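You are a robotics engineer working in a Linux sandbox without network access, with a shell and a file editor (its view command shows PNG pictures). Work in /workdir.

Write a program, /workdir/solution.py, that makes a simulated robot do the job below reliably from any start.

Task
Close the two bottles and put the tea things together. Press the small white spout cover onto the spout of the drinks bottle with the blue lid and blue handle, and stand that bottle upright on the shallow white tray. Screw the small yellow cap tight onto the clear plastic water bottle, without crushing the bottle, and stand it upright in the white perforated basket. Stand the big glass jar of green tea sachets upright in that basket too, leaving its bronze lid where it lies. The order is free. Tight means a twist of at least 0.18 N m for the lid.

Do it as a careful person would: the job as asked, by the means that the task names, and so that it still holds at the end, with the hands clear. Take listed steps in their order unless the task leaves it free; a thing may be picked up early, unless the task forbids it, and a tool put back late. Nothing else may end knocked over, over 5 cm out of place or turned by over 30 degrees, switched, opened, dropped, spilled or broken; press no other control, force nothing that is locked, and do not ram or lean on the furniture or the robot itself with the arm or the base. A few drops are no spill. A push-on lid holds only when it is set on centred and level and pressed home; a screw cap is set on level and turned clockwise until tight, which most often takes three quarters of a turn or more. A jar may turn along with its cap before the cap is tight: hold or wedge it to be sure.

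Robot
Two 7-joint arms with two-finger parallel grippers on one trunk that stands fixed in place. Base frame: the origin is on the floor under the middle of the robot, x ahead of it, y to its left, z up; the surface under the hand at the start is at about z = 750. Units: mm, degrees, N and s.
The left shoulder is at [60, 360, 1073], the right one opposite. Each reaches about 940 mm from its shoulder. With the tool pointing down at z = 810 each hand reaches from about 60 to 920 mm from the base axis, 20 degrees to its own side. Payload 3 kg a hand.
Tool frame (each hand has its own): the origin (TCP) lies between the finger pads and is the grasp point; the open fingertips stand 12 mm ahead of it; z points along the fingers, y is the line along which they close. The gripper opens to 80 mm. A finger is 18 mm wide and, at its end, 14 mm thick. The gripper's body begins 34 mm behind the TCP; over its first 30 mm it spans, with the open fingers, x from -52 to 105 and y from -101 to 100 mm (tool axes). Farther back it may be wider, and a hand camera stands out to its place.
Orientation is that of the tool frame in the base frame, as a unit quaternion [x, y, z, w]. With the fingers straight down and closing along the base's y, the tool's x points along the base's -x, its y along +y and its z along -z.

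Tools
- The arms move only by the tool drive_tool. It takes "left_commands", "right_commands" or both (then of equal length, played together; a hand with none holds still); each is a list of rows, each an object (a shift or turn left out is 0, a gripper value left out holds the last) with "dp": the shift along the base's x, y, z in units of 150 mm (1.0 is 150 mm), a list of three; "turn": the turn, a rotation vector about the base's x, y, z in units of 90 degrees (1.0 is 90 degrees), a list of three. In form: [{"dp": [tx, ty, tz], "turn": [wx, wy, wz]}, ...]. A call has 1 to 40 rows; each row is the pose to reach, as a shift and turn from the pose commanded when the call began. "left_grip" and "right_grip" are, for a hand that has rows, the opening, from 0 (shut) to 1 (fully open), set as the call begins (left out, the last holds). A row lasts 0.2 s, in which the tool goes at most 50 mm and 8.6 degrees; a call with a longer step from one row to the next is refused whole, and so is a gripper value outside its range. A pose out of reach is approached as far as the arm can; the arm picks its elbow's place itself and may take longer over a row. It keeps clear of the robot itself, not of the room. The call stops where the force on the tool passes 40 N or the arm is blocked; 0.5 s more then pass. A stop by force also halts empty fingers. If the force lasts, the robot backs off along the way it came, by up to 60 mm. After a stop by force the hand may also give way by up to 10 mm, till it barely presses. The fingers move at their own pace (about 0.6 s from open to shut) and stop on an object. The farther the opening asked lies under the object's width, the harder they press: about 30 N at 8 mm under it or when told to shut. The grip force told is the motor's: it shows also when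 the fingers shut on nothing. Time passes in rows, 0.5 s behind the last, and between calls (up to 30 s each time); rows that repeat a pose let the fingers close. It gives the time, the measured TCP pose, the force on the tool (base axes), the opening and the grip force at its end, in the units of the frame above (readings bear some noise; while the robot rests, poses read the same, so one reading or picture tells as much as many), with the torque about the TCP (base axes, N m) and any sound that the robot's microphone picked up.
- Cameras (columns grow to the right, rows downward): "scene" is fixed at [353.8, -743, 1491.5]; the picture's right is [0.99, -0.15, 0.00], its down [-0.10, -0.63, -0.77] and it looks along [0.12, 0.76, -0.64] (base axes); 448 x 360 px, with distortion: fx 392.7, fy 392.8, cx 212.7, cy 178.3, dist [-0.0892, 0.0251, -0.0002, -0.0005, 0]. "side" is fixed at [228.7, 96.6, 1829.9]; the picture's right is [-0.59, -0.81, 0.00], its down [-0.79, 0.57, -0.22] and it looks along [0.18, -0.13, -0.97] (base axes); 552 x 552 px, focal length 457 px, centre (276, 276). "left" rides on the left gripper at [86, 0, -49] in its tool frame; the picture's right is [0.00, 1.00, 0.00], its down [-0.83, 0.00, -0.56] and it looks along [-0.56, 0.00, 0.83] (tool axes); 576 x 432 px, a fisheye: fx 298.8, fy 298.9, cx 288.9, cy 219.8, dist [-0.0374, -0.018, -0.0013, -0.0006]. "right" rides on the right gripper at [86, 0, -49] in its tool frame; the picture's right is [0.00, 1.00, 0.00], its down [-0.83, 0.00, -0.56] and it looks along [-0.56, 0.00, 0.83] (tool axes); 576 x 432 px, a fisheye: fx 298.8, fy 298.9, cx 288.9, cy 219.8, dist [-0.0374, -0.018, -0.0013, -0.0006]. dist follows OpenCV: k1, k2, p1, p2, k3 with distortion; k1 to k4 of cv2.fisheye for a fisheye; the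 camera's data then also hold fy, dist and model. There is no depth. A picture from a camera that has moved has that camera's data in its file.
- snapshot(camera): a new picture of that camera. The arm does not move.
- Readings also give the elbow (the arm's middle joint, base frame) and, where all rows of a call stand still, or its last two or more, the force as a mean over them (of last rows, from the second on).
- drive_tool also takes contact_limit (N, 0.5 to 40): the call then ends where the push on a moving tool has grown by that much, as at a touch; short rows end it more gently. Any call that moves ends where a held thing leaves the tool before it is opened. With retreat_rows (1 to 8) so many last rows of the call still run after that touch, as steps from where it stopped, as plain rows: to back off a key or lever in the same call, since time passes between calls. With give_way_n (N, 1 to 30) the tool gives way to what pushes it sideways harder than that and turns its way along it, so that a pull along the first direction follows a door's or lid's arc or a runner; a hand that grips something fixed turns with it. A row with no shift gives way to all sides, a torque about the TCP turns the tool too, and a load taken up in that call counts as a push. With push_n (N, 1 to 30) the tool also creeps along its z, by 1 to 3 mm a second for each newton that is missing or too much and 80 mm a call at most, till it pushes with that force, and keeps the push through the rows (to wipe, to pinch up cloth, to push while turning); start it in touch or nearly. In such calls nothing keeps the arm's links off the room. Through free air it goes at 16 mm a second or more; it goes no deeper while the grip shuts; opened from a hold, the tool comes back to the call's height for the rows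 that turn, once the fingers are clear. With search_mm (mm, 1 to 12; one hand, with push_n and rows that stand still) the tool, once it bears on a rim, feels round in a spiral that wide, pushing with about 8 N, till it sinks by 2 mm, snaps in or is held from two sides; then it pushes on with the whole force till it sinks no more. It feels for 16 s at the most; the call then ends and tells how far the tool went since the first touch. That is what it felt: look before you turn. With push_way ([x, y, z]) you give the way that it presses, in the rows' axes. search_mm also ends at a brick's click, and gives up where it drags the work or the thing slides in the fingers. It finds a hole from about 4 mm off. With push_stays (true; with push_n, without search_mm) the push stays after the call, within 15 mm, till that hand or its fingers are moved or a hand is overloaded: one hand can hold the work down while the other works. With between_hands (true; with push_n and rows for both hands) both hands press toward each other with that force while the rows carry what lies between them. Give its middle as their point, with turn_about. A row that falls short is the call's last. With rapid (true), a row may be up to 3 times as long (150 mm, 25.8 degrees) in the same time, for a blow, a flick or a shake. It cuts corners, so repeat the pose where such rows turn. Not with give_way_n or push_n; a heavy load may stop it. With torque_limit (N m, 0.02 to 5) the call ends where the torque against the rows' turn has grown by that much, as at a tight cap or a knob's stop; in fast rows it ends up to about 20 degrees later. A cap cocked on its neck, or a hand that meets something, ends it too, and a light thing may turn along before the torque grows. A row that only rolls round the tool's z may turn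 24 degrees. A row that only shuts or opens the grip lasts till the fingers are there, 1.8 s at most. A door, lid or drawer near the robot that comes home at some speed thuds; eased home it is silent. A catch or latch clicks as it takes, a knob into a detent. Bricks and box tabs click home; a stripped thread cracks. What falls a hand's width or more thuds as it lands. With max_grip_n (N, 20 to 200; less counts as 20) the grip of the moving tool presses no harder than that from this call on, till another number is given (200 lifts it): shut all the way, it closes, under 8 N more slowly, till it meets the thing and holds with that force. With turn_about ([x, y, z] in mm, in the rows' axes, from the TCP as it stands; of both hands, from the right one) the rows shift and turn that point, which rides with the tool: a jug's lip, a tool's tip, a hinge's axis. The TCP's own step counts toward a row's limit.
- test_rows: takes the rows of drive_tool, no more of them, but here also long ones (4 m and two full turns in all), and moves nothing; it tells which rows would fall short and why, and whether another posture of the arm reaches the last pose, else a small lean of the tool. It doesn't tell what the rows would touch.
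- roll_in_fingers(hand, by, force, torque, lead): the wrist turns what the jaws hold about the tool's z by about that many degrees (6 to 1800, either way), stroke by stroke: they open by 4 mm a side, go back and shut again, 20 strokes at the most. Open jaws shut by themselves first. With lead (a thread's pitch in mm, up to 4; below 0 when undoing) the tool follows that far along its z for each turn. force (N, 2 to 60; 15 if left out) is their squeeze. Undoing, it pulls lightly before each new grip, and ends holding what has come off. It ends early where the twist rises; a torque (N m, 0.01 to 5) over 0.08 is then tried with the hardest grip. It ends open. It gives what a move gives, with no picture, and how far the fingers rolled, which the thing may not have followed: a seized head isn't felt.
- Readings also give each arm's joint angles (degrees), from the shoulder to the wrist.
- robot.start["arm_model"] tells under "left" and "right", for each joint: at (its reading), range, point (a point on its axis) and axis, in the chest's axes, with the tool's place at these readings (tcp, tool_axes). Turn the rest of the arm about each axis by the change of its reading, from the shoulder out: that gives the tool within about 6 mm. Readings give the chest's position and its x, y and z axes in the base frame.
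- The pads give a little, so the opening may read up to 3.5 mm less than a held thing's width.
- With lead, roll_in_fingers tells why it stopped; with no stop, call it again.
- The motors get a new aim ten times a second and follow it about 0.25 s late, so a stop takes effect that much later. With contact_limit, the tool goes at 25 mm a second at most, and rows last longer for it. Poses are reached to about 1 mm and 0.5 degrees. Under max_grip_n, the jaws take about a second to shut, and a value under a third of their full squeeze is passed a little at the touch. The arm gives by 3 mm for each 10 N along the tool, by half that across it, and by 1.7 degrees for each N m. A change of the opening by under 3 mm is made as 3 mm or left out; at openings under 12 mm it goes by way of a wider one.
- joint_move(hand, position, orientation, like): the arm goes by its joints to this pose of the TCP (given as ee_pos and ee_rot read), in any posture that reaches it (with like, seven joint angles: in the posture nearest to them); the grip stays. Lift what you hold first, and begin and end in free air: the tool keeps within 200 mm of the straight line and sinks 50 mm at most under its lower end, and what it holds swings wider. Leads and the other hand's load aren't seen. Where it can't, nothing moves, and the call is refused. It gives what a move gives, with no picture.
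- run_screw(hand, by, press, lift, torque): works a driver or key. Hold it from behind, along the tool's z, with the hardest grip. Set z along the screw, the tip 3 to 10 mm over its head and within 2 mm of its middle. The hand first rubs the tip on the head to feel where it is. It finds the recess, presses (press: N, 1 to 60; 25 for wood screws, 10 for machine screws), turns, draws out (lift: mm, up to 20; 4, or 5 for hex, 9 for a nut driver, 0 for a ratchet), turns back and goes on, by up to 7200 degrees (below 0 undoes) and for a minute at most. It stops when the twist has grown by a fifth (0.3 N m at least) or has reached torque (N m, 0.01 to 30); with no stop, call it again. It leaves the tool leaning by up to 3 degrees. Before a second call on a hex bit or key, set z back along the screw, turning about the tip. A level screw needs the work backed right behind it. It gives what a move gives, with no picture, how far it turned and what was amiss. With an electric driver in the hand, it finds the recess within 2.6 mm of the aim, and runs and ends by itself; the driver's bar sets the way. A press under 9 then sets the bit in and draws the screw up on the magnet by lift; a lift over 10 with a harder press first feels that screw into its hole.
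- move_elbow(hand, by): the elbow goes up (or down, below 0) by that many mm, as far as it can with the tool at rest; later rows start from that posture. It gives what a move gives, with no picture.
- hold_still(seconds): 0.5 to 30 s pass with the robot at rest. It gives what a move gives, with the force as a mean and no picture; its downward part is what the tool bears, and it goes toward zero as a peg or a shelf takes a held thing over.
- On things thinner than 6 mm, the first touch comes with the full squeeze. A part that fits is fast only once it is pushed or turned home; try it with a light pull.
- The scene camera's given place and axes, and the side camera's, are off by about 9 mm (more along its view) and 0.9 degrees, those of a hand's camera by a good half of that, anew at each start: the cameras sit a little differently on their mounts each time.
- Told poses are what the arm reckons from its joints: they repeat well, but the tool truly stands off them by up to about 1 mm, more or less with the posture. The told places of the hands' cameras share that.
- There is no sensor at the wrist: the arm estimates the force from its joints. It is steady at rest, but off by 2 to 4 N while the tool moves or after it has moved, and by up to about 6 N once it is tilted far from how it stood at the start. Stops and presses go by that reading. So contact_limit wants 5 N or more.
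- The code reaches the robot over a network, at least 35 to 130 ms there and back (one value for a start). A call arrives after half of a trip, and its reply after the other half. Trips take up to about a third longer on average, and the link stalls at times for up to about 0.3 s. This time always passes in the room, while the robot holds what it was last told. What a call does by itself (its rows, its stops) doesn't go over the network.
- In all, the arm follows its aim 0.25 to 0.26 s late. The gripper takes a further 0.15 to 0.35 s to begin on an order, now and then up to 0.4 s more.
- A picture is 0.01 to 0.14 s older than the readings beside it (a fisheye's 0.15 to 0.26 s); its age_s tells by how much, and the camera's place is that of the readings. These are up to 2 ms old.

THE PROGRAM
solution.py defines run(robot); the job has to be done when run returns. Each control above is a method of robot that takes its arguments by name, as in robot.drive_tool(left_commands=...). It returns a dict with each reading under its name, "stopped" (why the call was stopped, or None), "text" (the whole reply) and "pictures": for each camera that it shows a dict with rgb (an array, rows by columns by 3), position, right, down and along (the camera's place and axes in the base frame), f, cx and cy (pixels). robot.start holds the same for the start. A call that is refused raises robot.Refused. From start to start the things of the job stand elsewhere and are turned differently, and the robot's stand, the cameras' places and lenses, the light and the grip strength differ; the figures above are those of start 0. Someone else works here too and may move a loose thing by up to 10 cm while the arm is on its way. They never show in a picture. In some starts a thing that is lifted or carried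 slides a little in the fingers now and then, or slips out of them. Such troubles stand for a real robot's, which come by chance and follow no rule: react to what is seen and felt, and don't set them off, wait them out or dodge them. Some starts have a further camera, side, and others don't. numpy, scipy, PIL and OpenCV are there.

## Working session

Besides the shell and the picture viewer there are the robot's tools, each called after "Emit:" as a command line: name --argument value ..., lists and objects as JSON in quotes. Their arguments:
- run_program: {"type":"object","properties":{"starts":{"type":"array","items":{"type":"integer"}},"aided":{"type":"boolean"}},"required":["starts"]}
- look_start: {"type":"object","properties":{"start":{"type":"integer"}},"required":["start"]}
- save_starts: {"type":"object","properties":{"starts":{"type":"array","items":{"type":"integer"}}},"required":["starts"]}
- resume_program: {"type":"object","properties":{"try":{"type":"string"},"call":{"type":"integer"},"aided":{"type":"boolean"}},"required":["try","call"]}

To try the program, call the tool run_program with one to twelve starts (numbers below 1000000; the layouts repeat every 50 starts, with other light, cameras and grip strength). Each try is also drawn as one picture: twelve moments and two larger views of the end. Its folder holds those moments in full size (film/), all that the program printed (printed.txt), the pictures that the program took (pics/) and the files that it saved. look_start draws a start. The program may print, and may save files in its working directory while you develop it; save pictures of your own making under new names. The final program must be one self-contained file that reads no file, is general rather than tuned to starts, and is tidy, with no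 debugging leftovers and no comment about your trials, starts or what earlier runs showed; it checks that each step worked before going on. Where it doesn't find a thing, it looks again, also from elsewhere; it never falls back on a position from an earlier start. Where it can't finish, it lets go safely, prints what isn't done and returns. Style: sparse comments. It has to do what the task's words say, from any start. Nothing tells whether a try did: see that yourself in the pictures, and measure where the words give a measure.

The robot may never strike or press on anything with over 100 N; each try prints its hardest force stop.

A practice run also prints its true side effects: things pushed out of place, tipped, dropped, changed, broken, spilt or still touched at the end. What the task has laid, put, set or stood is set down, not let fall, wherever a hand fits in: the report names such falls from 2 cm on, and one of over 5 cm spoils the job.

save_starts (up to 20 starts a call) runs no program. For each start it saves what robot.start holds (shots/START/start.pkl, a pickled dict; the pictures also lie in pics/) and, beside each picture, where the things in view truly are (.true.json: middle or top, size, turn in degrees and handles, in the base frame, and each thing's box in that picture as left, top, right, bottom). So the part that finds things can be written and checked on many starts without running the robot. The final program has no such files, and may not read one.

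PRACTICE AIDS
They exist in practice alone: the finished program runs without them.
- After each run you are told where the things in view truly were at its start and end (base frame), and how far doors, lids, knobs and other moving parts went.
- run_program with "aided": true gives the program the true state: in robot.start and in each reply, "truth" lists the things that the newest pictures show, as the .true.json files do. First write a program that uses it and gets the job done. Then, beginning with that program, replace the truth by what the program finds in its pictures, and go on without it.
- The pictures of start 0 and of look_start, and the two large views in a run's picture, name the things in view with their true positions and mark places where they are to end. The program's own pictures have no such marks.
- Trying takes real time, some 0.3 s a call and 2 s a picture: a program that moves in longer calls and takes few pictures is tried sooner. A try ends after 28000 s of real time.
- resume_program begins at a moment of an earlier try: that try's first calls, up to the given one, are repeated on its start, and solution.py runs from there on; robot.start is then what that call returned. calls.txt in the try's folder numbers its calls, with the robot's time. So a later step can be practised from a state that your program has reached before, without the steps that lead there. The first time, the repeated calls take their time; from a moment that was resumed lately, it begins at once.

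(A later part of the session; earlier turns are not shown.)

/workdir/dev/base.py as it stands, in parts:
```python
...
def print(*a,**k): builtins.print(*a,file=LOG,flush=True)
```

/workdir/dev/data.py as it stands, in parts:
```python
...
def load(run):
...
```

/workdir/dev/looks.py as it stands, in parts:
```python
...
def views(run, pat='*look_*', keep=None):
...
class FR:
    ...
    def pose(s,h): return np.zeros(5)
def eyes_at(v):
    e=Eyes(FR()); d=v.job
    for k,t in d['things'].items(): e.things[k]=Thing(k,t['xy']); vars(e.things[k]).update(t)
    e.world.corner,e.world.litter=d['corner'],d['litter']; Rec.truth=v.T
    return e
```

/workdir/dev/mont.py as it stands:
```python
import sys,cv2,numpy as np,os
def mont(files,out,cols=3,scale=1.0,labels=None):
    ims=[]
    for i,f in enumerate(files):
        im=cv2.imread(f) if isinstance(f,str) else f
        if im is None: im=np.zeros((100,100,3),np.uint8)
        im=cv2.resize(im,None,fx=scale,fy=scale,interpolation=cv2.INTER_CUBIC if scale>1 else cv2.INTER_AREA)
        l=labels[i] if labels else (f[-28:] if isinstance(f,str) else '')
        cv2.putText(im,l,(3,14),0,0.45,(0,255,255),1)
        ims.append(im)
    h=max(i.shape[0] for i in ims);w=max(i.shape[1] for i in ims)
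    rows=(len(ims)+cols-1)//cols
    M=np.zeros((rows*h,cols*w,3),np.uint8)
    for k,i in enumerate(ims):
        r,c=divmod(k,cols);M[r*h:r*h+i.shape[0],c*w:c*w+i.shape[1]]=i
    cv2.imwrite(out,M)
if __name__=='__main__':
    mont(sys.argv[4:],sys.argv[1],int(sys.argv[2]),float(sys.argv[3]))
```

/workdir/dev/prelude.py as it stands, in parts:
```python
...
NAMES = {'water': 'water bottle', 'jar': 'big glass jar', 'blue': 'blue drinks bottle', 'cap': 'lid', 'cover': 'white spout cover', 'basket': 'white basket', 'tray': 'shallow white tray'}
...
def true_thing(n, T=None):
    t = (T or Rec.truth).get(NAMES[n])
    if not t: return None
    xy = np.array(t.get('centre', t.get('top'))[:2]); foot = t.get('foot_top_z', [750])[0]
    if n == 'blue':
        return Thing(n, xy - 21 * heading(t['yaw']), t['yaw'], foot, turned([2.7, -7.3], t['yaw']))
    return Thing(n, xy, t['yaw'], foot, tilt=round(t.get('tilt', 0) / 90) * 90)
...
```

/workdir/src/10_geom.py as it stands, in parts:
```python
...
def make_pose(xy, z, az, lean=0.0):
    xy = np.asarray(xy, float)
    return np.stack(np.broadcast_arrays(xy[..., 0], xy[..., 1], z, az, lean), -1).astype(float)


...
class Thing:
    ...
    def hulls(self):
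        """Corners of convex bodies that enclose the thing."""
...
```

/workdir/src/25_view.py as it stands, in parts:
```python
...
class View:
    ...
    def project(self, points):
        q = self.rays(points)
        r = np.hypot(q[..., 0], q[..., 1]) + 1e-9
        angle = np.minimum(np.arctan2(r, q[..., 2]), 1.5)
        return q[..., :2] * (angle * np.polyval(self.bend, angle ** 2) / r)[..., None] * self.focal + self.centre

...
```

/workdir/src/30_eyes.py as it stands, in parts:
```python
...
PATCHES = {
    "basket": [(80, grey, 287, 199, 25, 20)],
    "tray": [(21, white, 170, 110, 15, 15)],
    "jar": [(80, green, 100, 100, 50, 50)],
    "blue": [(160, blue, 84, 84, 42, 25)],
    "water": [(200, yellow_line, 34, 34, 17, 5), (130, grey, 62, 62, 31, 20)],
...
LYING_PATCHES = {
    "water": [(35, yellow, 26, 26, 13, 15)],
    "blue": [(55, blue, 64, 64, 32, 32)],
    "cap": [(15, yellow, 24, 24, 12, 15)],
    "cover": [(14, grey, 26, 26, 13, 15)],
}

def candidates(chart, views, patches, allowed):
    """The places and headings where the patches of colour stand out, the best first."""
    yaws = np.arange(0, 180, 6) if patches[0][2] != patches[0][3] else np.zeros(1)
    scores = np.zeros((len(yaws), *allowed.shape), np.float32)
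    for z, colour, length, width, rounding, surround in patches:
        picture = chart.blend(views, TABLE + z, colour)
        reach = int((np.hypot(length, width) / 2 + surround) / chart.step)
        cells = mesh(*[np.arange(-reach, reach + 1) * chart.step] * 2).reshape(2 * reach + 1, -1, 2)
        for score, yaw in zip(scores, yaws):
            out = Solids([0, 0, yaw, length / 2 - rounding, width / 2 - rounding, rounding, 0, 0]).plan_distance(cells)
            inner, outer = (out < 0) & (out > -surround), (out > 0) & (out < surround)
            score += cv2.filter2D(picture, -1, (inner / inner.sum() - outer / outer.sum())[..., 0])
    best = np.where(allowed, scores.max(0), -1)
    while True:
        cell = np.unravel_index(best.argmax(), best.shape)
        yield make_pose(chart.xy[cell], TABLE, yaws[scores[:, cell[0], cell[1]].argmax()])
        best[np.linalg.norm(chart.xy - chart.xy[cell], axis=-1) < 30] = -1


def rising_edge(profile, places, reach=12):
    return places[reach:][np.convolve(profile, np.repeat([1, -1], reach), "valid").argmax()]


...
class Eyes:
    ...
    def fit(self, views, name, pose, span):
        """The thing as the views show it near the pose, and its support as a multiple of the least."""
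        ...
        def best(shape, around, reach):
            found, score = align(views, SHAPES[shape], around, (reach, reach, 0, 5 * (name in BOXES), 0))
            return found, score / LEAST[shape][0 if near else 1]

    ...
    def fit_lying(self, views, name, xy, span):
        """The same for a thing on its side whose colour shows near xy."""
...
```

```bash
cd /workdir && grep -h -o "SETBACK[^~]*" runs/02[0-9]*/log.txt runs/030*/log.txt | cut -c1-70 | sort | uniq -c | sort -rn | head -30; echo; grep "SETBACK.*\(has moved\|isn't where\)" runs/02[1-9]*/log.txt runs/030*/log.txt | cut -c1-160; cat runs/030_start116/printed.txt | head -40
```

```text
     15 SETBACK the cap can't be carried there now 
     14 SETBACK the blue isn't where it was thing = self.eyes.look(hand, name)
     12 SETBACK the jar isn't where it was thing = self.eyes.look(hand, name)
     10 SETBACK the cap has moved or turned over grasp = self.take(hand, name,
      9 SETBACK something is in the way under the water 
      7 SETBACK there is no room to raise the blue 
      6 SETBACK toppled on purpose File "solution.py", line 1832, in toppling
      6 SETBACK the cover can't be carried there now 
      6 SETBACK dropped on purpose File "solution.py", line 1833, in fetch2
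      5 SETBACK there is no clear way for the left hand 
      5 SETBACK the tray isn't where it was 
      5 SETBACK the cover has moved or turned over grasp = self.take(hand, nam
      5 SETBACK dropped on purpose File "solution.py", line 1830, in fetch2
      3 SETBACK there is no room to work on the water bottle 
      3 SETBACK there is no clear way for the right hand 
      3 SETBACK the blue isn't where it was thing = self.eyes.look(hand, onto)
      2 SETBACK there is no way to carry the water 
      2 SETBACK there is no way to carry the cover 
      2 SETBACK the water didn't arrive: stopped in row 5 (left hand): the hel
      2 SETBACK the left arm fell short
      1 SETBACK there is no way to carry the cap 
      1 SETBACK the left arm was stopped on its way: stopped in row 7 (left ha
      1 SETBACK the left arm was stopped on its way: stopped in row 3 (left ha
      1 SETBACK the left arm was stopped on its way: stopped in row 14 (left h
      1 SETBACK the jar slipped out of the fingers 
      1 SETBACK the jar has moved or turned over grasp = self.take(hand, name,
      1 SETBACK the jar didn't arrive: stopped in row 32 (right hand): the hel
      1 SETBACK the jar didn't arrive: stopped in row 20 (right hand): the hel
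      1 SETBACK the cover sits badly in the fingers slide = self.eyes.slide(na
      1 SETBACK the cover didn't arrive: stopped in row 8 (left hand): the hel

runs/021_start19/log.txt:[212|550] SETBACK the blue isn't where it was thing = self.eyes.look(hand, name)
runs/021_start19/log.txt:[263|672] SETBACK the blue isn't where it was thing = self.eyes.look(hand, name)
runs/021_start19/log.txt:[314|795] SETBACK the blue isn't where it was thing = self.eyes.look(hand, name)
runs/021_start19/log.txt:[365|917] SETBACK the blue isn't where it was thing = self.eyes.look(hand, name)
runs/025_start55/log.txt:[70|178] SETBACK the cap has moved or turned over grasp = self.take(hand, name, way)
runs/025_start55/log.txt:[244|589] SETBACK the cover has moved or turned over grasp = self.take(hand, name, way)
runs/025_start58/log.txt:[68|167] SETBACK the cap has moved or turned over grasp = self.take(hand, name, way)
runs/025_start58/log.txt:[223|544] SETBACK the cover has moved or turned over grasp = self.take(hand, name, way)
runs/025_start64/log.txt:[74|176] SETBACK the cap has moved or turned over grasp = self.take(hand, name, way)
runs/026_start56/log.txt:[262|662] SETBACK the blue isn't where it was ~~~~~~~~~~~~~~^^^^^^^^^^^^
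runs/026_start62/log.txt:[228|580] SETBACK the tray isn't where it was ~~~~~~~~~~~~~~~~~^^^^^^^^^^^
runs/026_start62/log.txt:[265|678] SETBACK the tray isn't where it was ~~~~~~~~~~~~~~~~~^^^^^^^^^^^
runs/026_start62/log.txt:[330|837] SETBACK the tray isn't where it was ~~~~~~~~~~~~~~~~~^^^^^^^^^^^
runs/026_start62/log.txt:[367|924] SETBACK the tray isn't where it was ~~~~~~~~~~~~~~~~~^^^^^^^^^^^
runs/026_start62/log.txt:[398|1006] SETBACK the tray isn't where it was ~~~~~~~~~~~~~~~~~^^^^^^^^^^^
runs/028_start55/log.txt:[340|774] SETBACK the cap has moved or turned over grasp = self.take(hand, name, way)
runs/028_start58/log.txt:[79|183] SETBACK the cap has moved or turned over grasp = self.take(hand, name, way)
runs/028_start58/log.txt:[355|877] SETBACK the cover has moved or turned over grasp = self.take(hand, name, way)
runs/028_start64/log.txt:[72|163] SETBACK the cap has moved or turned over grasp = self.take(hand, name, way)
runs/028_start64/log.txt:[333|790] SETBACK the cover has moved or turned over grasp = self.take(hand, name, way)
runs/028_start64/log.txt:[431|1031] SETBACK the cover has moved or turned over grasp = self.take(hand, name, way)
runs/029_start62/log.txt:[79|206] SETBACK the cap has moved or turned over grasp = self.take(hand, name, way)
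runs/029_start62/log.txt:[135|343] SETBACK the cap has moved or turned over grasp = self.take(hand, name, way)
runs/029_start62/log.txt:[279|664] SETBACK the cap has moved or turned over grasp = self.take(hand, name, way)
runs/029_start62/log.txt:[303|724] SETBACK the cap has moved or turned over grasp = self.take(hand, name, way)
runs/030_start116/log.txt:[147|388] SETBACK the jar isn't where it was thing = self.eyes.look(hand, name)
runs/030_start116/log.txt:[480|1221] SETBACK the jar isn't where it was thing = self.eyes.look(hand, name)
runs/030_start116/log.txt:[534|1359] SETBACK the jar isn't where it was thing = self.eyes.look(hand, name)
runs/030_start116/log.txt:[713|1832] SETBACK the jar has moved or turned over grasp = self.take(hand, name, way)
runs/030_start116/log.txt:[769|1969] SETBACK the jar isn't where it was thing = self.eyes.look(hand, name)
runs/030_start116/log.txt:[955|2422] SETBACK the jar isn't where it was thing = self.eyes.look(hand, name)
runs/030_start116/log.txt:[1011|2557] SETBACK the jar isn't where it was thing = self.eyes.look(hand, name)
runs/030_start116/log.txt:[1202|3007] SETBACK the jar isn't where it was thing = self.eyes.look(hand, name)
setback (stand the jar in the basket): the jar didn't arrive: stopped in row 32 (right hand): the held thing left the tool; the commanded pose is now the measured one
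setback (stand the jar in the basket): the jar isn't where it was
setback (stand the water bottle in the basket): something is in the way under the water
setback (stand the water bottle in the basket): something is in the way under the water
setback (stand the jar in the basket): the jar isn't where it was
setback (stand the jar in the basket): the jar isn't where it was
setback (stand the water bottle in the basket): something is in the way under the water
setback (stand the water bottle in the basket): something is in the way under the water
setback (stand the jar in the basket): the jar has moved or turned over
setback (stand the jar in the basket): the jar isn't where it was
setback (stand the water bottle in the basket): something is in the way under the water
setback (stand the water bottle in the basket): something is in the way under the water
setback (stand the jar in the basket): the jar isn't where it was
setback (stand the jar in the basket): the jar isn't where it was
setback (stand the water bottle in the basket): something is in the way under the water
setback (stand the water bottle in the basket): something is in the way under the water
setback (stand the jar in the basket): the jar isn't where it was
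setback (stand the water bottle in the basket): something is in the way under the water
not done: stand the jar in the basket
not done: stand the water bottle in the basket
```

```bash
cd /workdir && grep "MOVED" runs/021*/log.txt runs/029*/log.txt runs/030*/log.txt | grep -v start116 | cut -c1-230
```

```text
runs/021_start19/log.txt:[156|421] MOVED blue bottle lid [633.0, -270.0, 920.0] -> [586.0, -180.0, 924.0] yaw -110.0 -112.0 tilt 14 L [260.6, 529.2, 1149.5] R [566.2, -72.6, 957.9]
runs/021_start19/log.txt:[157|421] MOVED blue bottle lid [586.0, -180.0, 924.0] -> [592.0, -197.0, 922.0] yaw -112.0 -113.0 tilt 20 L [260.6, 529.2, 1149.5] R [566.2, -72.6, 957.9]
runs/021_start19/log.txt:[158|423] MOVED blue bottle lid [592.0, -197.0, 922.0] -> [636.0, -350.0, 794.0] yaw -113.0 -165.0 tilt 88 L [260.6, 529.2, 1149.5] R [566.2, -72.8, 957.8]
runs/021_start21/log.txt:[212|506] MOVED blue bottle lid [444.0, 72.0, 924.0] -> [440.0, 80.0, 926.0] yaw 56.0 56.0 tilt 3 L [259.4, 529.8, 1149.8] R [453.3, 69.7, 946.6]
runs/021_start21/log.txt:[212|506] MOVED white spout cover [451.0, 69.0, 939.0] -> [447.0, 78.0, 941.0] yaw -90.0 -90.0 tilt 3 L [259.4, 529.8, 1149.8] R [453.3, 69.7, 946.6]
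runs/021_start21/log.txt:[213|507] MOVED blue bottle lid [440.0, 80.0, 926.0] -> [434.0, 82.0, 924.0] yaw 56.0 57.0 tilt 0 L [259.4, 529.9, 1149.7] R [451.1, 68.6, 994.8]
runs/021_start21/log.txt:[213|507] MOVED white spout cover [447.0, 78.0, 941.0] -> [441.0, 80.0, 939.0] yaw -90.0 -90.0 tilt 0 L [259.4, 529.9, 1149.7] R [451.1, 68.6, 994.8]
runs/021_start22/log.txt:[69|186] MOVED water bottle [472.0, -5.0, 857.0] -> [478.0, -2.0, 856.0] yaw -13.0 -16.0 tilt 0 L [471.1, -1.2, 882.6] R [472.0, -5.1, 1027.3]
runs/021_start22/log.txt:[69|186] MOVED lid [472.0, -5.0, 960.0] -> [478.0, -2.0, 960.0] yaw 2.0 -2.0 tilt 0 L [471.1, -1.2, 882.6] R [472.0, -5.1, 1027.3]
runs/029_start101/log.txt:[163|408] MOVED white spout cover [590.0, 40.0, 765.0] -> [594.0, 62.0, 765.0] yaw -90.0 -123.0 tilt 0 L [464.5, 283.2, 982.2] R [260.6, -529.6, 1150.6]
runs/029_start106/log.txt:[98|243] MOVED big glass jar [804.0, -89.0, 850.0] -> [598.0, -213.0, 854.0] yaw -89.0 -54.0 tilt 5 L [259.8, 530.0, 1149.5] R [597.6, -197.9, 1018.6]
runs/029_start106/log.txt:[99|243] MOVED blue bottle lid [670.0, -282.0, 921.0] -> [679.0, -283.0, 922.0] yaw 21.0 22.0 tilt 3 L [259.8, 530.0, 1149.5] R [597.6, -197.9, 1018.6]
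runs/029_start106/log.txt:[99|243] MOVED big glass jar [598.0, -213.0, 854.0] -> [605.0, -213.0, 851.0] yaw -54.0 -54.0 tilt 1 L [259.8, 530.0, 1149.5] R [597.6, -197.9, 1018.6]
runs/029_start106/log.txt:[130|315] MOVED blue bottle lid [681.0, -285.0, 922.0] -> [668.0, -276.0, 920.0] yaw 22.0 22.0 tilt 0 L [259.6, 529.3, 1150.3] R [458.4, -338.6, 1065.8]
runs/029_start108/log.txt:[62|173] MOVED water bottle [471.0, 143.0, 857.0] -> [471.0, 143.0, 857.0] yaw -137.0 -145.0 tilt 3 L [471.1, 144.0, 969.1] R [470.3, 140.9, 882.8]
runs/029_start108/log.txt:[62|173] MOVED lid [471.0, 144.0, 963.0] -> [473.0, 147.0, 961.0] yaw 176.0 -102.0 tilt 3 L [471.1, 144.0, 969.1] R [470.3, 140.9, 882.8]
runs/029_start108/log.txt:[67|182] MOVED water bottle [471.0, 143.0, 858.0] -> [468.0, 138.0, 856.0] yaw -145.0 -145.0 tilt 0 L [470.9, 144.2, 1028.9] R [470.1, 140.9, 882.6]
runs/029_start108/log.txt:[67|182] MOVED lid [473.0, 148.0, 961.0] -> [468.0, 138.0, 960.0] yaw -102.0 -102.0 tilt 0 L [470.9, 144.2, 1028.9] R [470.1, 140.9, 882.6]
runs/029_start109/log.txt:[200|510] MOVED white spout cover [672.0, 27.0, 765.0] -> [657.0, 20.0, 765.0] yaw -88.0 -87.0 tilt 0 L [700.1, 41.4, 794.2] R [260.0, -530.2, 1148.9]
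runs/029_start62/log.txt:[49|128] MOVED lid [681.0, 200.0, 816.0] -> [550.0, 215.0, 762.0] yaw -90.0 -41.0 tilt 169 L [627.3, 211.4, 1080.4] R [259.9, -530.0, 1149.9]
runs/029_start62/log.txt:[51|135] MOVED lid [550.0, 215.0, 762.0] -> [538.0, 215.0, 756.0] yaw -41.0 -37.0 tilt 180 L [629.7, 180.2, 1129.6] R [259.9, -529.9, 1150.0]
runs/029_start62/log.txt:[110|290] MOVED lid [537.0, 214.0, 757.0] -> [666.0, 164.0, 783.0] yaw -37.0 -14.0 tilt 104 L [659.3, 170.4, 785.9] R [259.1, -529.7, 1149.8]
runs/029_start62/log.txt:[112|294] MOVED lid [666.0, 163.0, 767.0] -> [664.0, 170.0, 766.0] yaw -14.0 44.0 tilt 90 L [659.9, 169.5, 769.7] R [259.0, -529.9, 1149.8]
runs/029_start62/log.txt:[330|791] MOVED lid [664.0, 169.0, 766.0] -> [660.0, 146.0, 785.0] yaw 44.0 108.0 tilt 44 L [659.9, 144.8, 786.0] R [260.3, -529.2, 1150.1]
runs/029_start62/log.txt:[332|795] MOVED lid [660.0, 146.0, 766.0] -> [650.0, 159.0, 756.0] yaw 107.0 97.0 tilt 0 L [660.7, 145.7, 766.8] R [260.3, -529.2, 1150.1]
runs/029_start64/log.txt:[176|416] MOVED blue bottle lid [788.0, -216.0, 920.0] -> [753.0, -200.0, 923.0] yaw -62.0 -60.0 tilt 8 L [260.6, 530.0, 1150.4] R [695.6, -173.8, 959.6]
runs/029_start64/log.txt:[177|416] MOVED blue bottle lid [753.0, -200.0, 923.0] -> [744.0, -201.0, 923.0] yaw -60.0 -60.0 tilt 5 L [260.6, 530.0, 1150.4] R [695.6, -173.8, 959.6]
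runs/029_start64/log.txt:[178|418] MOVED blue bottle lid [744.0, -201.0, 923.0] -> [733.0, -186.0, 920.0] yaw -60.0 -67.0 tilt 0 L [260.6, 530.0, 1150.4] R [695.7, -174.0, 959.6]
runs/030_start115/log.txt:[100|274] MOVED big glass jar [856.0, 12.0, 850.0] -> [514.0, -200.0, 980.0] yaw -91.0 -91.0 tilt 4 L [260.6, 529.8, 1150.0] R [535.6, -239.8, 1065.7]
runs/030_start115/log.txt:[105|283] MOVED big glass jar [515.0, -201.0, 856.0] -> [515.0, -196.0, 853.0] yaw -91.0 -91.0 tilt 0 L [260.4, 529.8, 1150.1] R [535.6, -239.8, 942.7]
runs/030_start120/log.txt:[206|494] MOVED white spout cover [485.0, 175.0, 968.0] -> [486.0, 175.0, 941.0] yaw -75.0 -74.0 tilt 3 L [260.2, 529.4, 1149.5] R [486.1, 175.0, 950.3]
runs/030_start120/log.txt:[207|496] MOVED white spout cover [486.0, 175.0, 941.0] -> [487.0, 175.0, 940.0] yaw -74.0 -74.0 tilt 0 L [260.2, 529.4, 1149.5] R [486.2, 174.9, 950.3]
```

```bash
cd /workdir && grep -n -v "water/capped\|blue/spout\|hollow" runs/029_start101/log.txt | cut -c1-200 | awk -F'[][|]' '$2>=145 && $2<=190' ; sed -n 155,168p runs/029_start101/calls.txt | cut -c1-200; ls runs/029_start101/film
```

```text
78:[157|386]   see basket [ 387. -121.]   score 2.21 [2.2] [ 0. -1.] 0.2
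79:[157|386]   see tray [469.7 287. ]   score 2.88 [2.9] [-0.3 -0. ] 0.6
80:[157|386]   see jar [ 379.  -170.7]   score 2.01 [2.] [-5.  -4.7] 
82:[157|386]   see water [393.5 -54.4] closed  score 3.48 [3.5] [-0.5 -0.4] 
83:[157|386]   see blue [599.8 -54.6]   score 3.06 [3.1] [-0.  -1.1] 1.0
84:[157|386]    same/reverse 0.08 0.19
85:[157|386]    same/reverse 0.08 0.05
86:[157|386]    same/reverse 0.16 0.05
87:[157|386]    same/reverse 0.06 0.03
88:[157|386]   see cover [ 796.8 -459.1]   score 1.39 [1.4 1.  0.5 0.3 0.4 0.5 1.2 0.4 0.8 0.3] [ 206.8 -499.1] 
89:[157|386] STEP stand the drinks bottle on the tray
90:[157|386] transfer blue left [-30.   0.   0.] [-30.   0.   0.] [599.8 -54.6] [469.7 287. ]
92:[159|397]   see blue [599.3 -53.8]   score 2.79 [1.2 0.5] 1.0
93:[163|408] MOVED white spout cover [590.0, 40.0, 765.0] -> [594.0, 62.0, 765.0] yaw -90.0 -123.0 tilt 0 L [464.5, 283.2, 982.2] R [260.6, -529.6, 1150.6]
94:[164|408]   confirm tray 0.5 0.5 33.0 [-0.8  0.1  0.   0.3  0. ]
95:[166|413] set down blue True [ 0.2  0.2  0.6 -0.1  0.1] 10.8
96:[170|420] unwind [-55.1  -8.1  76.6 111.6   8.3  70.4  18.8] 19.31
97:[189|462] unwind [-20.   -2.3  44.1 111.6   1.7  70.1  23.3] 1.07
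155 380.9 s snapshot
156 385.5 s drive_tool
157 386.5 s drive_tool
158 396.6 s drive_tool
159 396.7 s snapshot
160 397.7 s drive_tool
161 399.6 s drive_tool
162 401.8 s drive_tool
163 408.3 s drive_tool
164 408.3 s snapshot
165 409.5 s drive_tool
166 412.6 s drive_tool
167 414.8 s drive_tool
168 416.0 s drive_tool
00_0s.png
01_19s.png
02_48s.png
03_92s.png
04_121s.png
05_149s.png
06_214s.png
07_253s.png
08_318s.png
09_375s.png
10_475s.png
11_560s.png
```

```bash
cd /workdir && grep -n "see cover\|STEP\|litter" runs/029_start101/log.txt | cut -c1-200; cat dev/looks.py; cat dev/rep.py; cat dev/off.py; ls runs/029_start101 | grep v1[45]
```

```text
9:[30|59]   see cover [590.   40.3]   score 1.24 [1.2 0.6 0.3 0.4 0.3 0.2 0.9 0.4 0.7] [0.  0.3] 
10:[30|59] litter [[648, -388, 90, 25, 55], [686, 302, 4, 65, 25], [871, -200, 90, 30, 36]]
11:[30|59] STEP screw the cap tight onto the water bottle
53:[93|241]   see cover [589.6  39.4]   score 1.17 [1.2 1.  0.5 0.4 0.3 1.1 0.1 0.4 0.9 0.3] [-0.4 -0.6] 
54:[93|241] STEP stand the jar in the basket
71:[129|323]   see cover [ 796.7 -458.1]   score 1.17 [1.1 1.  0.6 0.3 0.4 1.2 0.2 0.4 0.8 0.4] [ 206.7 -498.1] 
72:[129|323] STEP stand the water bottle in the basket
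88:[157|386]   see cover [ 796.8 -459.1]   score 1.39 [1.4 1.  0.5 0.3 0.4 0.5 1.2 0.4 0.8 0.3] [ 206.8 -499.1] 
89:[157|386] STEP stand the drinks bottle on the tray
105:[191|467]   see cover [593.6  62. ]   score 1.66 [1.4 1.7] [-0.4  0. ] 
106:[191|467] STEP press the cover onto the spout
109:[193|475]   see cover [594.   63.2]   score 2.8 [-0.   1.2] 
111:[196|477]   see cover [594.2  63.2]   score 2.62 [0.2 1.2] 
"""Close-up views of newer runs, with the cameras as the program had them."""
from data import *
def views(run, pat='*look_*', keep=None):
    T={}
    for f in sorted(glob.glob(f'{run}/v*.pkl')):
        d=pickle.load(open(f,'rb'))
        for t in d['truth'] or []: T[t['name']]=t
        import fnmatch
        if not fnmatch.fnmatch(os.path.basename(f),pat+'.pkl') or not d.get('job') or (keep and not keep(d)): continue
        d['rgb']=cv2.imdecode(d['png'],1)[...,::-1].copy(); h=d['cam']
        cam=Camera(d,np.array(d['state'][h+'_ee_pos'])); vars(cam).update(d['job']['cams'][h])
        v=View(d,cam,pose_of(d['state'],h),d['state'][h+'_finger_gap'])
        v.T=dict(T); v.tag=d['tag']; v.hand=h; v.rgb=d['rgb']; v.n=d['n']; v.run=run; v.state=d['state']; v.job=d['job']
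        yield v
class FR:
    def __init__(s): s.world=World(); s.robot=Fake(0)
    def pose(s,h): return np.zeros(5)
def eyes_at(v):
    e=Eyes(FR()); d=v.job
    for k,t in d['things'].items(): e.things[k]=Thing(k,t['xy']); vars(e.things[k]).update(t)
    e.world.corner,e.world.litter=d['corner'],d['litter']; Rec.truth=v.T
    return e
"""The stand-in, begun from the state saved with a picture of a run."""
from mock import *
import mock
def job_from(run,n):
    run='/workdir/runs/'+run
    f=[f for f in sorted(glob.glob(f'{run}/v*.pkl')) if int(os.path.basename(f)[1:4])<=n][-1]
    d=pickle.load(open(f,'rb'))
    job=Job(MRobot(int(run.split('start')[1])%30)); r=job.rig; r.job=job.eyes.job=job; job.target=None
    r.calls=0; r.bad=set(); r.room=(99,); r.worst=(0,)
    load_job(job,d['job']); job.eyes.true=World(); job.eyes.true.corner=job.world.corner
    r.state=dict(r.state,**d['state'])
    return job
def why(rig,hand,route,width=80,every=1):
    q,path,ok=rig.follow(hand,route); room=rig.clearance(hand,q,path,width)
    print(np.c_[path,np.degrees(q),room,100*rig.arms[hand].strain(q)][::every].round().astype(int),ok)
import sys,os,glob,pickle,json
src=''.join(open(f).read() for f in sorted(glob.glob('/workdir/src/*.py')))+open('/workdir/dev/prelude.py').read()
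exec(compile(src,'all','exec'))
def note(*a): print(*[round(x,2) if isinstance(x,float) else x for x in a])
from mont import mont
class Fake:
    Refused=RuntimeError
    def __init__(s,n): s.start=pickle.load(open(f'/workdir/shots/{n}/start.pkl','rb'))
def rd(f):
    d=pickle.load(open(f,'rb'))
    if 'png' in d: d['rgb']=cv2.imdecode(d['png'],1)[...,::-1].copy()
    return d
v143_left_survey.pkl
v145_left_survey.pkl
v147_left_survey.pkl
v151_right_survey.pkl
v153_right_survey.pkl
v155_right_survey.pkl
v159_left_look_blue.pkl
```

```bash
cd /workdir/dev && cat data.py mont.py; cat > s1.py <<'EOF'
from looks import *
vs=[v for v in views('/workdir/runs/029_start101','v1[45]*survey')]
ims=[]
for v in vs:
    im=v.rgb.copy()
    for p,c in (((590,40,765),(0,255,0)),((796,-459,765),(255,0,0))):
        u=v.project(np.array(p,float)); cv2.circle(im,tuple(int(x) for x in u),16,c,1)
    ims.append(im)
cv2.imwrite('/tmp/a.png',np.vstack([np.hstack(ims[:3]),np.hstack(ims[3:6])])[...,::-1])
EOF
python3 s1.py
```

```text
from off import *
np.set_printoptions(precision=2,suppress=True,linewidth=200)
def pose_of(state,h):
    a=Rotation.from_quat(state[h+'_ee_rot']).as_matrix()
    return np.r_[state[h+'_ee_pos'],np.degrees(np.arctan2(-a[0,1],a[1,1])),np.degrees(np.arctan2(-a[2,0],-a[2,2]))]
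def load(run):
    cams={}; vs=[]; T={}
    for f in sorted(glob.glob(f'{run}/v*.pkl')):
        d=rd(f); h=d['cam']
        if h not in HANDS: continue
        if h not in cams: cams[h]=Camera(d,np.array(d['state'][h+'_ee_pos']))
        v=View(d,cams[h],pose_of(d['state'],h),d['state'][h+'_finger_gap'])
        for t in d['truth'] or []: T[t['name']]=t
        v.T=dict(T); v.fresh={t['name'] for t in d['truth'] or []}; v.tag=d['tag']; v.hand=h; v.rgb=d['rgb']; v.n=d['n']; v.run=run; v.gap=d['state'][h+'_finger_gap']; v.state=d['state']; vs.append(v)
    return cams,vs
RUNS=sorted(glob.glob('/workdir/runs/014_*'))+sorted(glob.glob('/workdir/runs/016_*'))
def ready(run,force=False):
    cams,vs=load(run); f=run+'/cal.pk'
    sv=[v for v in vs if v.tag in('first','survey')]
    T=sv[-1].T; d=np.round((true_thing('jar',T).xy-[705,-38.5])/50)*50
    for v in vs: v.shift=d
    if force or not os.path.exists(f):
        calibrate(sv)
        G=at_height(mesh(np.arange(300,800,10),np.arange(-300,300,10))+d,750)
        for h in HANDS:
            out=[]
            for v in sv:
                if v.hand==h: c,ok=v.sample(v.project(G)[None]); out.append(c[ok>0])
            cams[h].wood=np.median(np.concatenate(out),0)
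        pickle.dump({h:(c.mount,c.wood) for h,c in cams.items()},open(f,'wb'))
    for h,(m,w) in pickle.load(open(f,'rb')).items(): cams[h].mount=m; cams[h].wood=w
    return cams,vs
def draw(v,shape,p,im=None,col=(0,0,255),s=1):
    im=cv2.resize(v.rgb[...,::-1],None,fx=s,fy=s,interpolation=cv2.INTER_CUBIC) if im is None else im
    A=own_axes(p)
    for (P,_,_),_ in shape((v.frame()[0]-p[:3])@A):
        for u in v.project(p[:3]+P@A.T): cv2.circle(im,tuple(np.int32(((u+0.5)*s-0.5)*16)),8,col,-1,cv2.LINE_AA,4)
    return im
def crop(v,shape,p,size=220,**k):
    A=own_axes(p); U=np.concatenate([v.project(p[:3]+P@A.T) for (P,_,_),_ in shape((v.frame()[0]-p[:3])@A)])
    c=(U.min(0)+U.max(0))/2; w=(U.max(0)-U.min(0)).max()*1.3+10; s=size/w
    im=draw(v,shape,p,s=s,**k); return cv2.getRectSubPix(im,(size,size),tuple(map(float,c*s)))
import sys,cv2,numpy as np,os
def mont(files,out,cols=3,scale=1.0,labels=None):
    ims=[]
    for i,f in enumerate(files):
        im=cv2.imread(f) if isinstance(f,str) else f
        if im is None: im=np.zeros((100,100,3),np.uint8)
        im=cv2.resize(im,None,fx=scale,fy=scale,interpolation=cv2.INTER_CUBIC if scale>1 else cv2.INTER_AREA)
        l=labels[i] if labels else (f[-28:] if isinstance(f,str) else '')
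        cv2.putText(im,l,(3,14),0,0.45,(0,255,255),1)
        ims.append(im)
    h=max(i.shape[0] for i in ims);w=max(i.shape[1] for i in ims)
    rows=(len(ims)+cols-1)//cols
    M=np.zeros((rows*h,cols*w,3),np.uint8)
    for k,i in enumerate(ims):
        r,c=divmod(k,cols);M[r*h:r*h+i.shape[0],c*w:c*w+i.shape[1]]=i
    cv2.imwrite(out,M)
if __name__=='__main__':
    mont(sys.argv[4:],sys.argv[1],int(sys.argv[2]),float(sys.argv[3]))
```

View /tmp/a.png

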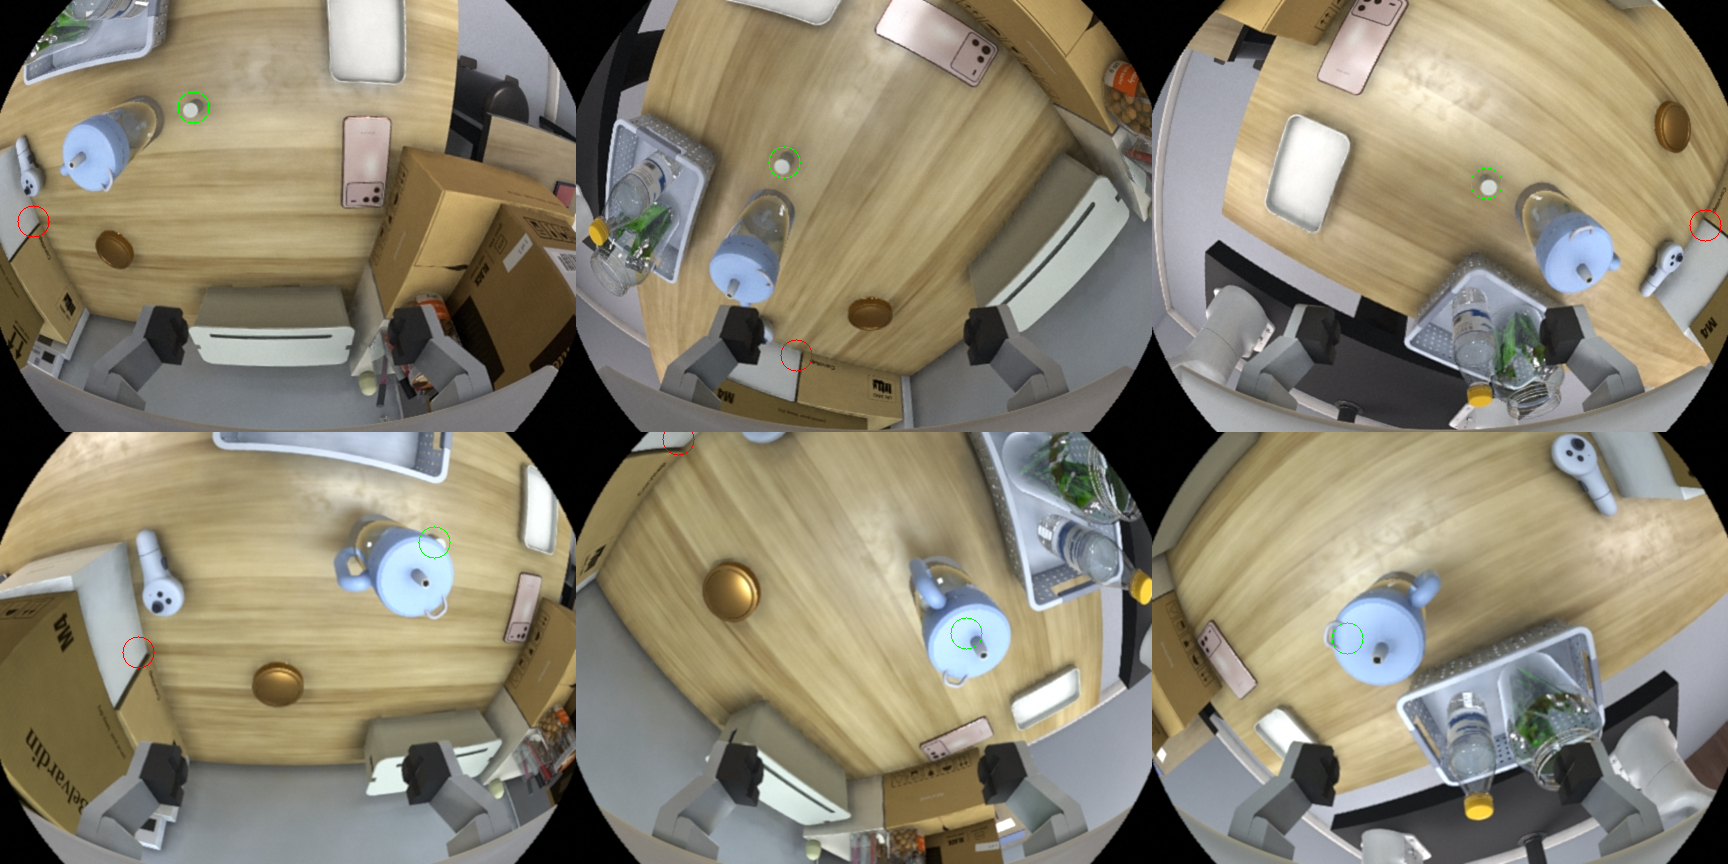

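```bash
cd /workdir/dev && nproc && cat > s2.py <<'EOF'
"""All saved survey rounds: score of the true place and of the best false place."""
from looks import *
import multiprocessing as mp, itertools, copy
def rounds(run):
    out=[];cur=[]
    for v in views(run,'v*'):
        if v.tag in('survey',): cur.append(v)
        elif cur: out.append(cur);cur=[]
    if cur: out.append(cur)
    return out
def eyes_for(vs,after):
    e=eyes_at(after); d=after.job; sh=e.chart.xy.shape[:2]
    e.table=np.unpackbits(d['table'])[:sh[0]*sh[1]].reshape(sh)>0
    for v in vs: vars(v.camera).update(d['cams'][v.hand])
    return e
def one(run):
    global note,chk
    note=chk=lambda *a:None
    import off; off.note=off.chk=note
    allv=list(views(run,'v*')); res=[]
    for vs in rounds(run):
        later=[v for v in allv if v.n>vs[-1].n]
        if not later or len(vs)>10: continue
        e=eyes_for(vs,later[0]); T=vs[-1].T
        true={n:true_thing(n,T) for n in NAMES}
        for hide in (0,1):
            if hide:
                for v in vs: v.hide(h for n in('basket','jar','water','blue') if n in e.things for h in e.things[n].hulls())
            for n in ('cap','cover'):
                t=true[n]
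                if t is None or t.foot>760 or t.tilt or n not in e.things: continue
                s=e.fit(vs,n,t.pose(),8)[1]; false=(0,None); rank=9
                for k,p in enumerate(itertools.islice(candidates(e.chart,vs,PATCHES[n],e.table),6)):
                    th,sc=e.fit(vs,n,p,10)
                    if np.linalg.norm(th.xy-t.xy)>15: false=max(false,(sc,th.xy-e.world.corner),key=lambda x:x[0])
                    else: rank=min(rank,k)
                res.append((os.path.basename(run),vs[-1].n,n,hide,s,rank,false[0],false[1]))
    return res
if __name__=='__main__':
    runs=sorted(glob.glob('/workdir/runs/029_*')+glob.glob('/workdir/runs/030_*')+glob.glob('/workdir/runs/021_*'))
    runs=[r for r in runs if not r.endswith(('116','start19','start62'))]
    with mp.Pool(4) as p: R=sum(p.map(one,runs,1),[])
    pickle.dump(R,open('/tmp/s2.pk','wb'))
    for n in('cap','cover'):
        for hide in(0,1):
            r=[x for x in R if x[2]==n and x[3]==hide]
            print(n,hide,len(r),'true',np.sort([x[4] for x in r])[:10],'false',np.sort([x[6] for x in r])[::-1][:10],'ranks',np.bincount([x[5] for x in r]))
EOF
export OMP_NUM_THREADS=1; time timeout 570 python3 s2.py 2>&1 | tail -20
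```

```text
2
cap 0 34 true [1.99 2.29 2.31 2.31 2.31 2.32 2.32 2.33 2.34 2.35] false [0.41 0.39 0.39 0.37 0.36 0.35 0.35 0.35 0.34 0.34] ranks [34]
cap 1 34 true [2.27 2.29 2.31 2.31 2.31 2.32 2.32 2.33 2.35 2.36] false [0.72 0.71 0.63 0.42 0.41 0.39 0.37 0.37 0.37 0.37] ranks [34]
cover 0 163 true [0.95 0.96 0.98 1.04 1.12 1.12 1.16 1.17 1.53 1.56] false [1.17 1.17 1.16 1.15 1.12 1.1  1.09 1.08 1.01 0.91] ranks [163]
cover 1 163 true [1.53 1.56 1.6  1.62 1.63 1.63 1.65 1.66 1.66 1.66] false [1.73 1.63 1.53 1.51 1.5  1.47 1.45 1.23 1.18 1.17] ranks [163]
real	2m4.943s
user	3m55.080s
sys	0m9.800s
```

```bash
cd /workdir/dev && python3 -c "
import pickle,numpy as np
R=pickle.load(open('/tmp/s2.pk','rb'))
for x in sorted([x for x in R if x[3]==1 and x[2]=='cover'],key=lambda x:-x[6])[:26]: print(x[0],x[1],round(x[4],2),round(x[6],2),x[7].round())
"
```

```text
030_start111 179 1.93 1.73 [ 140. -269.]
029_start103 188 1.91 1.63 [ 96. -88.]
029_start64 57 1.86 1.53 [ 499. -901.]
029_start107 186 1.69 1.51 [ 144. -107.]
029_start64 132 1.86 1.5 [ 499. -901.]
029_start64 165 1.91 1.47 [ 499. -900.]
021_start11 182 1.76 1.45 [ 140. -270.]
021_start17 191 1.98 1.23 [ 134. -197.]
021_start10 207 1.66 1.18 [ 146. -209.]
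029_start101 124 1.97 1.17 [ 497. -901.]
029_start101 155 2.0 1.16 [ 497. -901.]
029_start101 186 1.66 1.15 [ 496. -901.]
030_start121 124 1.63 1.15 [ 496. -900.]
030_start121 190 1.53 1.14 [ 161. -333.]
029_start107 122 1.89 1.12 [ 498. -900.]
029_start109 262 2.05 1.12 [ 130. -262.]
029_start107 217 1.8 1.12 [ 497. -900.]
030_start121 90 1.62 1.12 [ 496. -901.]
029_start107 157 1.84 1.11 [ 497. -900.]
030_start115 190 1.91 1.11 [ 144. -121.]
029_start107 90 1.89 1.09 [ 498. -900.]
029_start101 91 1.92 1.08 [ 497. -900.]
021_start13 187 1.75 1.05 [ 120. -407.]
029_start107 29 1.99 1.04 [ 499. -900.]
029_start109 187 1.77 1.04 [ 130. -261.]
029_start109 219 1.75 1.03 [ 131. -262.]
```

```bash
cd /workdir/dev && cat > s3.py <<'EOF'
from s2 import *
import inspect
srcc=open('/workdir/src/30_eyes.py').read(); a=srcc.index('def candidates'); b=srcc.index('def rising_edge')
exec(srcc[a:b].replace('def candidates','def cands').replace("yield make_pose(","yield best[cell], make_pose("))
def one(run):
    import off; off.note=off.chk=lambda *a:None
    allv=list(views(run,'v*')); res=[]
    for vs in rounds(run):
        later=[v for v in allv if v.n>vs[-1].n]
        if not later or len(vs)>10: continue
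        e=eyes_for(vs,later[0]); T=vs[-1].T
        true={n:true_thing(n,T) for n in NAMES}
        for v in vs: v.hide(h for n in('basket','jar','water','blue') if n in e.things for h in e.things[n].hulls())
        for n in ('cap','cover'):
            t=true[n]
            if t is None or t.foot>760 or n not in e.things: continue
            P=PATCHES if t.tilt!=90 else LYING_PATCHES
            for k,(s,p) in enumerate(itertools.islice(cands(e.chart,vs,P[n],e.table),4)):
                th,sc=e.fit(vs,n,p,10) if t.tilt!=90 else e.fit_lying(vs,n,p[:2],15)
                res.append((os.path.basename(run),vs[-1].n,n,t.tilt,np.linalg.norm(th.xy-t.xy)<15,s,sc,th.xy-e.world.corner))
    return res
if __name__=='__main__':
    runs=sorted(glob.glob('/workdir/runs/029_*')+glob.glob('/workdir/runs/030_*')+glob.glob('/workdir/runs/021_*')+glob.glob('/workdir/runs/028_*'))
    runs=[r for r in runs if not r.endswith(('116','start19'))]
    with mp.Pool(2) as p: R=sum(p.map(one,runs,1),[])
    pickle.dump(R,open('/tmp/s3.pk','wb'))
    for n in('cap','cover'):
      for tilt in (0,90,180):
        r=[x for x in R if x[2]==n and x[3]==tilt]
        print(n,tilt,'true',len([x for x in r if x[4]]),[(round(float(x[5]),2),round(float(x[6]),2)) for x in sorted([x for x in r if x[4]],key=lambda x:x[5])[:8]])
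        print('     false',[(round(float(x[5]),2),round(float(x[6]),2)) for x in sorted([x for x in r if not x[4] and x[6]>0.9],key=lambda x:-x[5])[:14]])
EOF
export OMP_NUM_THREADS=1; time timeout 570 python3 s3.py 2>&1 | tail -20
```

```text
cap 0 true 50 [(0.66, 2.29), (0.67, 2.41), (0.67, 2.38), (0.69, 2.39), (0.7, 2.25), (0.7, 2.29), (0.71, 2.29), (0.73, 2.32)]
     false [(0.81, 2.37), (0.81, 2.38), (0.8, 2.19), (0.8, 2.19)]
cap 90 true 16 [(0.65, 2.04), (0.65, 1.98), (0.66, 1.99), (0.66, 1.99), (0.66, 2.0), (0.66, 2.0), (0.66, 1.98), (0.66, 2.03)]
     false [(0.17, 1.03)]
cap 180 true 11 [(0.56, 2.25), (0.58, 2.24), (0.59, 2.27), (0.59, 2.33), (0.59, 2.26), (0.6, 2.3), (0.6, 2.32), (0.6, 2.28)]
     false []
cover 0 true 190 [(0.45, 1.65), (0.61, 1.79), (0.61, 1.74), (0.61, 1.7), (0.63, 1.7), (0.64, 1.84), (0.64, 1.76), (0.64, 1.86)]
     false [(0.57, 1.14), (0.55, 1.45), (0.53, 1.12), (0.52, 1.04), (0.52, 1.35), (0.51, 1.03), (0.51, 0.99), (0.5, 0.95), (0.5, 1.73), (0.5, 1.38), (0.5, 1.03), (0.49, 0.93), (0.49, 0.97), (0.48, 0.97)]
cover 90 true 9 [(0.51, 2.04), (0.66, 1.92), (0.66, 2.04), (0.68, 2.06), (0.68, 2.02), (0.69, 2.41), (0.7, 2.0), (0.71, 2.46)]
     false [(0.52, 1.0), (0.5, 0.97), (0.5, 1.3), (0.5, 1.29), (0.49, 1.31), (0.41, 0.92)]
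cover 180 true 3 [(0.64, 1.86), (0.69, 1.72), (0.69, 1.67)]
     false []
real	1m34.045s
user	2m59.433s
sys	0m4.219s
```

```bash
cd /workdir && cat > dev/s4.py <<'EOF'
import re,glob,sys,collections,numpy as np
S=collections.defaultdict(list)
for pat in sys.argv[1:]:
  for f in sorted(glob.glob(f'/workdir/runs/{pat}*/log.txt')):
    if f.split('/')[-2] in('030_start116','021_start19'): continue
    for l in open(f):
        m=re.match(r'\[(\d+)\|\d+\]\s+see (\w+) \[.*?\] (closed)?.*?score ([-\d.]+) (.*)',l)
        if not m: continue
        br=re.findall(r'\[(.*?)\]',m[5]); far=len(br)==2 or (len(br)==1 and 0)
        err=np.linalg.norm(np.array(br[-1].split(),float)) if br else 0
        S[m[2],bool(m[3]),far].append((float(m[4]),err,f.split('/')[-2].replace('_start','s')+':'+m[1]))
for k in sorted(S):
    r=sorted(S[k]); e=sorted(S[k],key=lambda x:-x[1])
    print(k,len(r),'low',[(x[0],x[2]) for x in r[:4]],'| err',[(round(float(x[1]),1),x[2]) for x in e[:3]])
EOF
python3 dev/s4.py 021 029 030
```

```text
('basket', False, True) 209 low [(1.35, '029s107:269'), (1.36, '029s106:231'), (1.36, '029s107:188'), (1.37, '029s107:219')] | err [(2.9, '029s64:228'), (2.8, '029s107:95'), (2.7, '029s107:188')]
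('blue', False, 0) 100 low [(1.49, '029s100:203'), (1.71, '029s102:198'), (1.78, '030s115:208'), (1.79, '030s112:206')] | err [(4.0, '029s107:190'), (3.1, '030s112:206'), (2.9, '029s64:201')]
('blue', False, True) 170 low [(1.28, '030s121:192'), (1.28, '030s118:185'), (1.29, '029s100:191'), (1.31, '021s21:193')] | err [(7.2, '029s107:188'), (5.9, '029s106:124'), (4.6, '029s107:219')]
('blue', True, 0) 55 low [(1.07, '021s12:253'), (1.18, '021s22:204'), (1.28, '021s17:214'), (1.31, '021s10:233')] | err [(4.6, '021s22:204'), (3.4, '030s112:221'), (3.0, '029s102:203')]
('blue', True, True) 39 low [(1.14, '029s107:269'), (1.19, '021s21:235'), (1.33, '021s18:225'), (1.33, '030s121:236')] | err [(5.4, '021s22:221'), (4.1, '029s107:269'), (3.1, '030s112:244')]
('cap', False, 0) 76 low [(1.79, '029s62:106'), (1.81, '029s62:79'), (1.87, '029s62:104'), (1.89, '030s113:44')] | err [(2.5, '029s108:44'), (2.3, '029s108:42'), (2.2, '030s117:44')]
('cap', False, True) 45 low [(2.06, '029s101:30'), (2.18, '029s62:66'), (2.18, '021s13:30'), (2.2, '030s121:30')] | err [(1.4, '030s117:30'), (1.2, '029s103:30'), (1.0, '021s13:30')]
('cover', False, 0) 73 low [(1.11, '029s104:191'), (1.37, '029s104:189'), (1.63, '029s64:230'), (1.82, '030s121:196')] | err [(2.6, '029s108:185'), (2.4, '029s107:226'), (2.2, '030s119:190')]
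('cover', False, True) 170 low [(1.17, '029s101:93'), (1.17, '029s101:129'), (1.23, '030s115:30'), (1.24, '029s101:30')] | err [(540.2, '029s101:157'), (539.3, '029s101:129'), (2.6, '021s12:230')]
('jar', False, 0) 33 low [(1.18, '030s113:90'), (1.33, '021s13:95'), (1.4, '030s117:95'), (1.45, '030s114:100')] | err [(5.5, '030s113:90'), (5.4, '030s120:97'), (3.1, '030s119:93')]
('jar', False, True) 209 low [(1.48, '021s21:30'), (1.52, '030s115:30'), (1.58, '030s121:30'), (1.63, '029s62:30')] | err [(7.1, '029s101:191'), (6.9, '029s101:157'), (6.7, '029s101:241')]
('tray', False, True) 209 low [(1.3, '029s107:219'), (1.35, '029s107:188'), (1.38, '029s107:269'), (1.43, '029s107:127')] | err [(5.6, '029s107:269'), (5.2, '029s107:188'), (3.3, '029s107:219')]
('water', False, 0) 164 low [(1.63, '021s21:52'), (1.67, '021s21:50'), (1.68, '030s111:61'), (1.72, '021s17:53')] | err [(3.1, '029s102:60'), (2.9, '029s103:59'), (2.4, '030s117:33')]
('water', False, True) 45 low [(1.45, '021s17:30'), (1.54, '029s62:30'), (1.57, '021s18:30'), (1.79, '030s112:30')] | err [(3.0, '021s18:30'), (2.3, '029s100:30'), (2.2, '030s111:30')]
('water', True, 0) 67 low [(1.76, '021s18:70'), (1.82, '030s121:128'), (1.83, '021s21:129'), (1.87, '030s110:99')] | err [(2.1, '021s21:129'), (1.7, '030s117:73'), (1.6, '021s21:75')]
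('water', True, True) 165 low [(0.51, '029s106:187'), (1.04, '029s106:231'), (1.66, '029s106:279'), (2.65, '030s119:236')] | err [(480.2, '029s106:187'), (13.5, '029s106:231'), (6.3, '029s107:188')]
```

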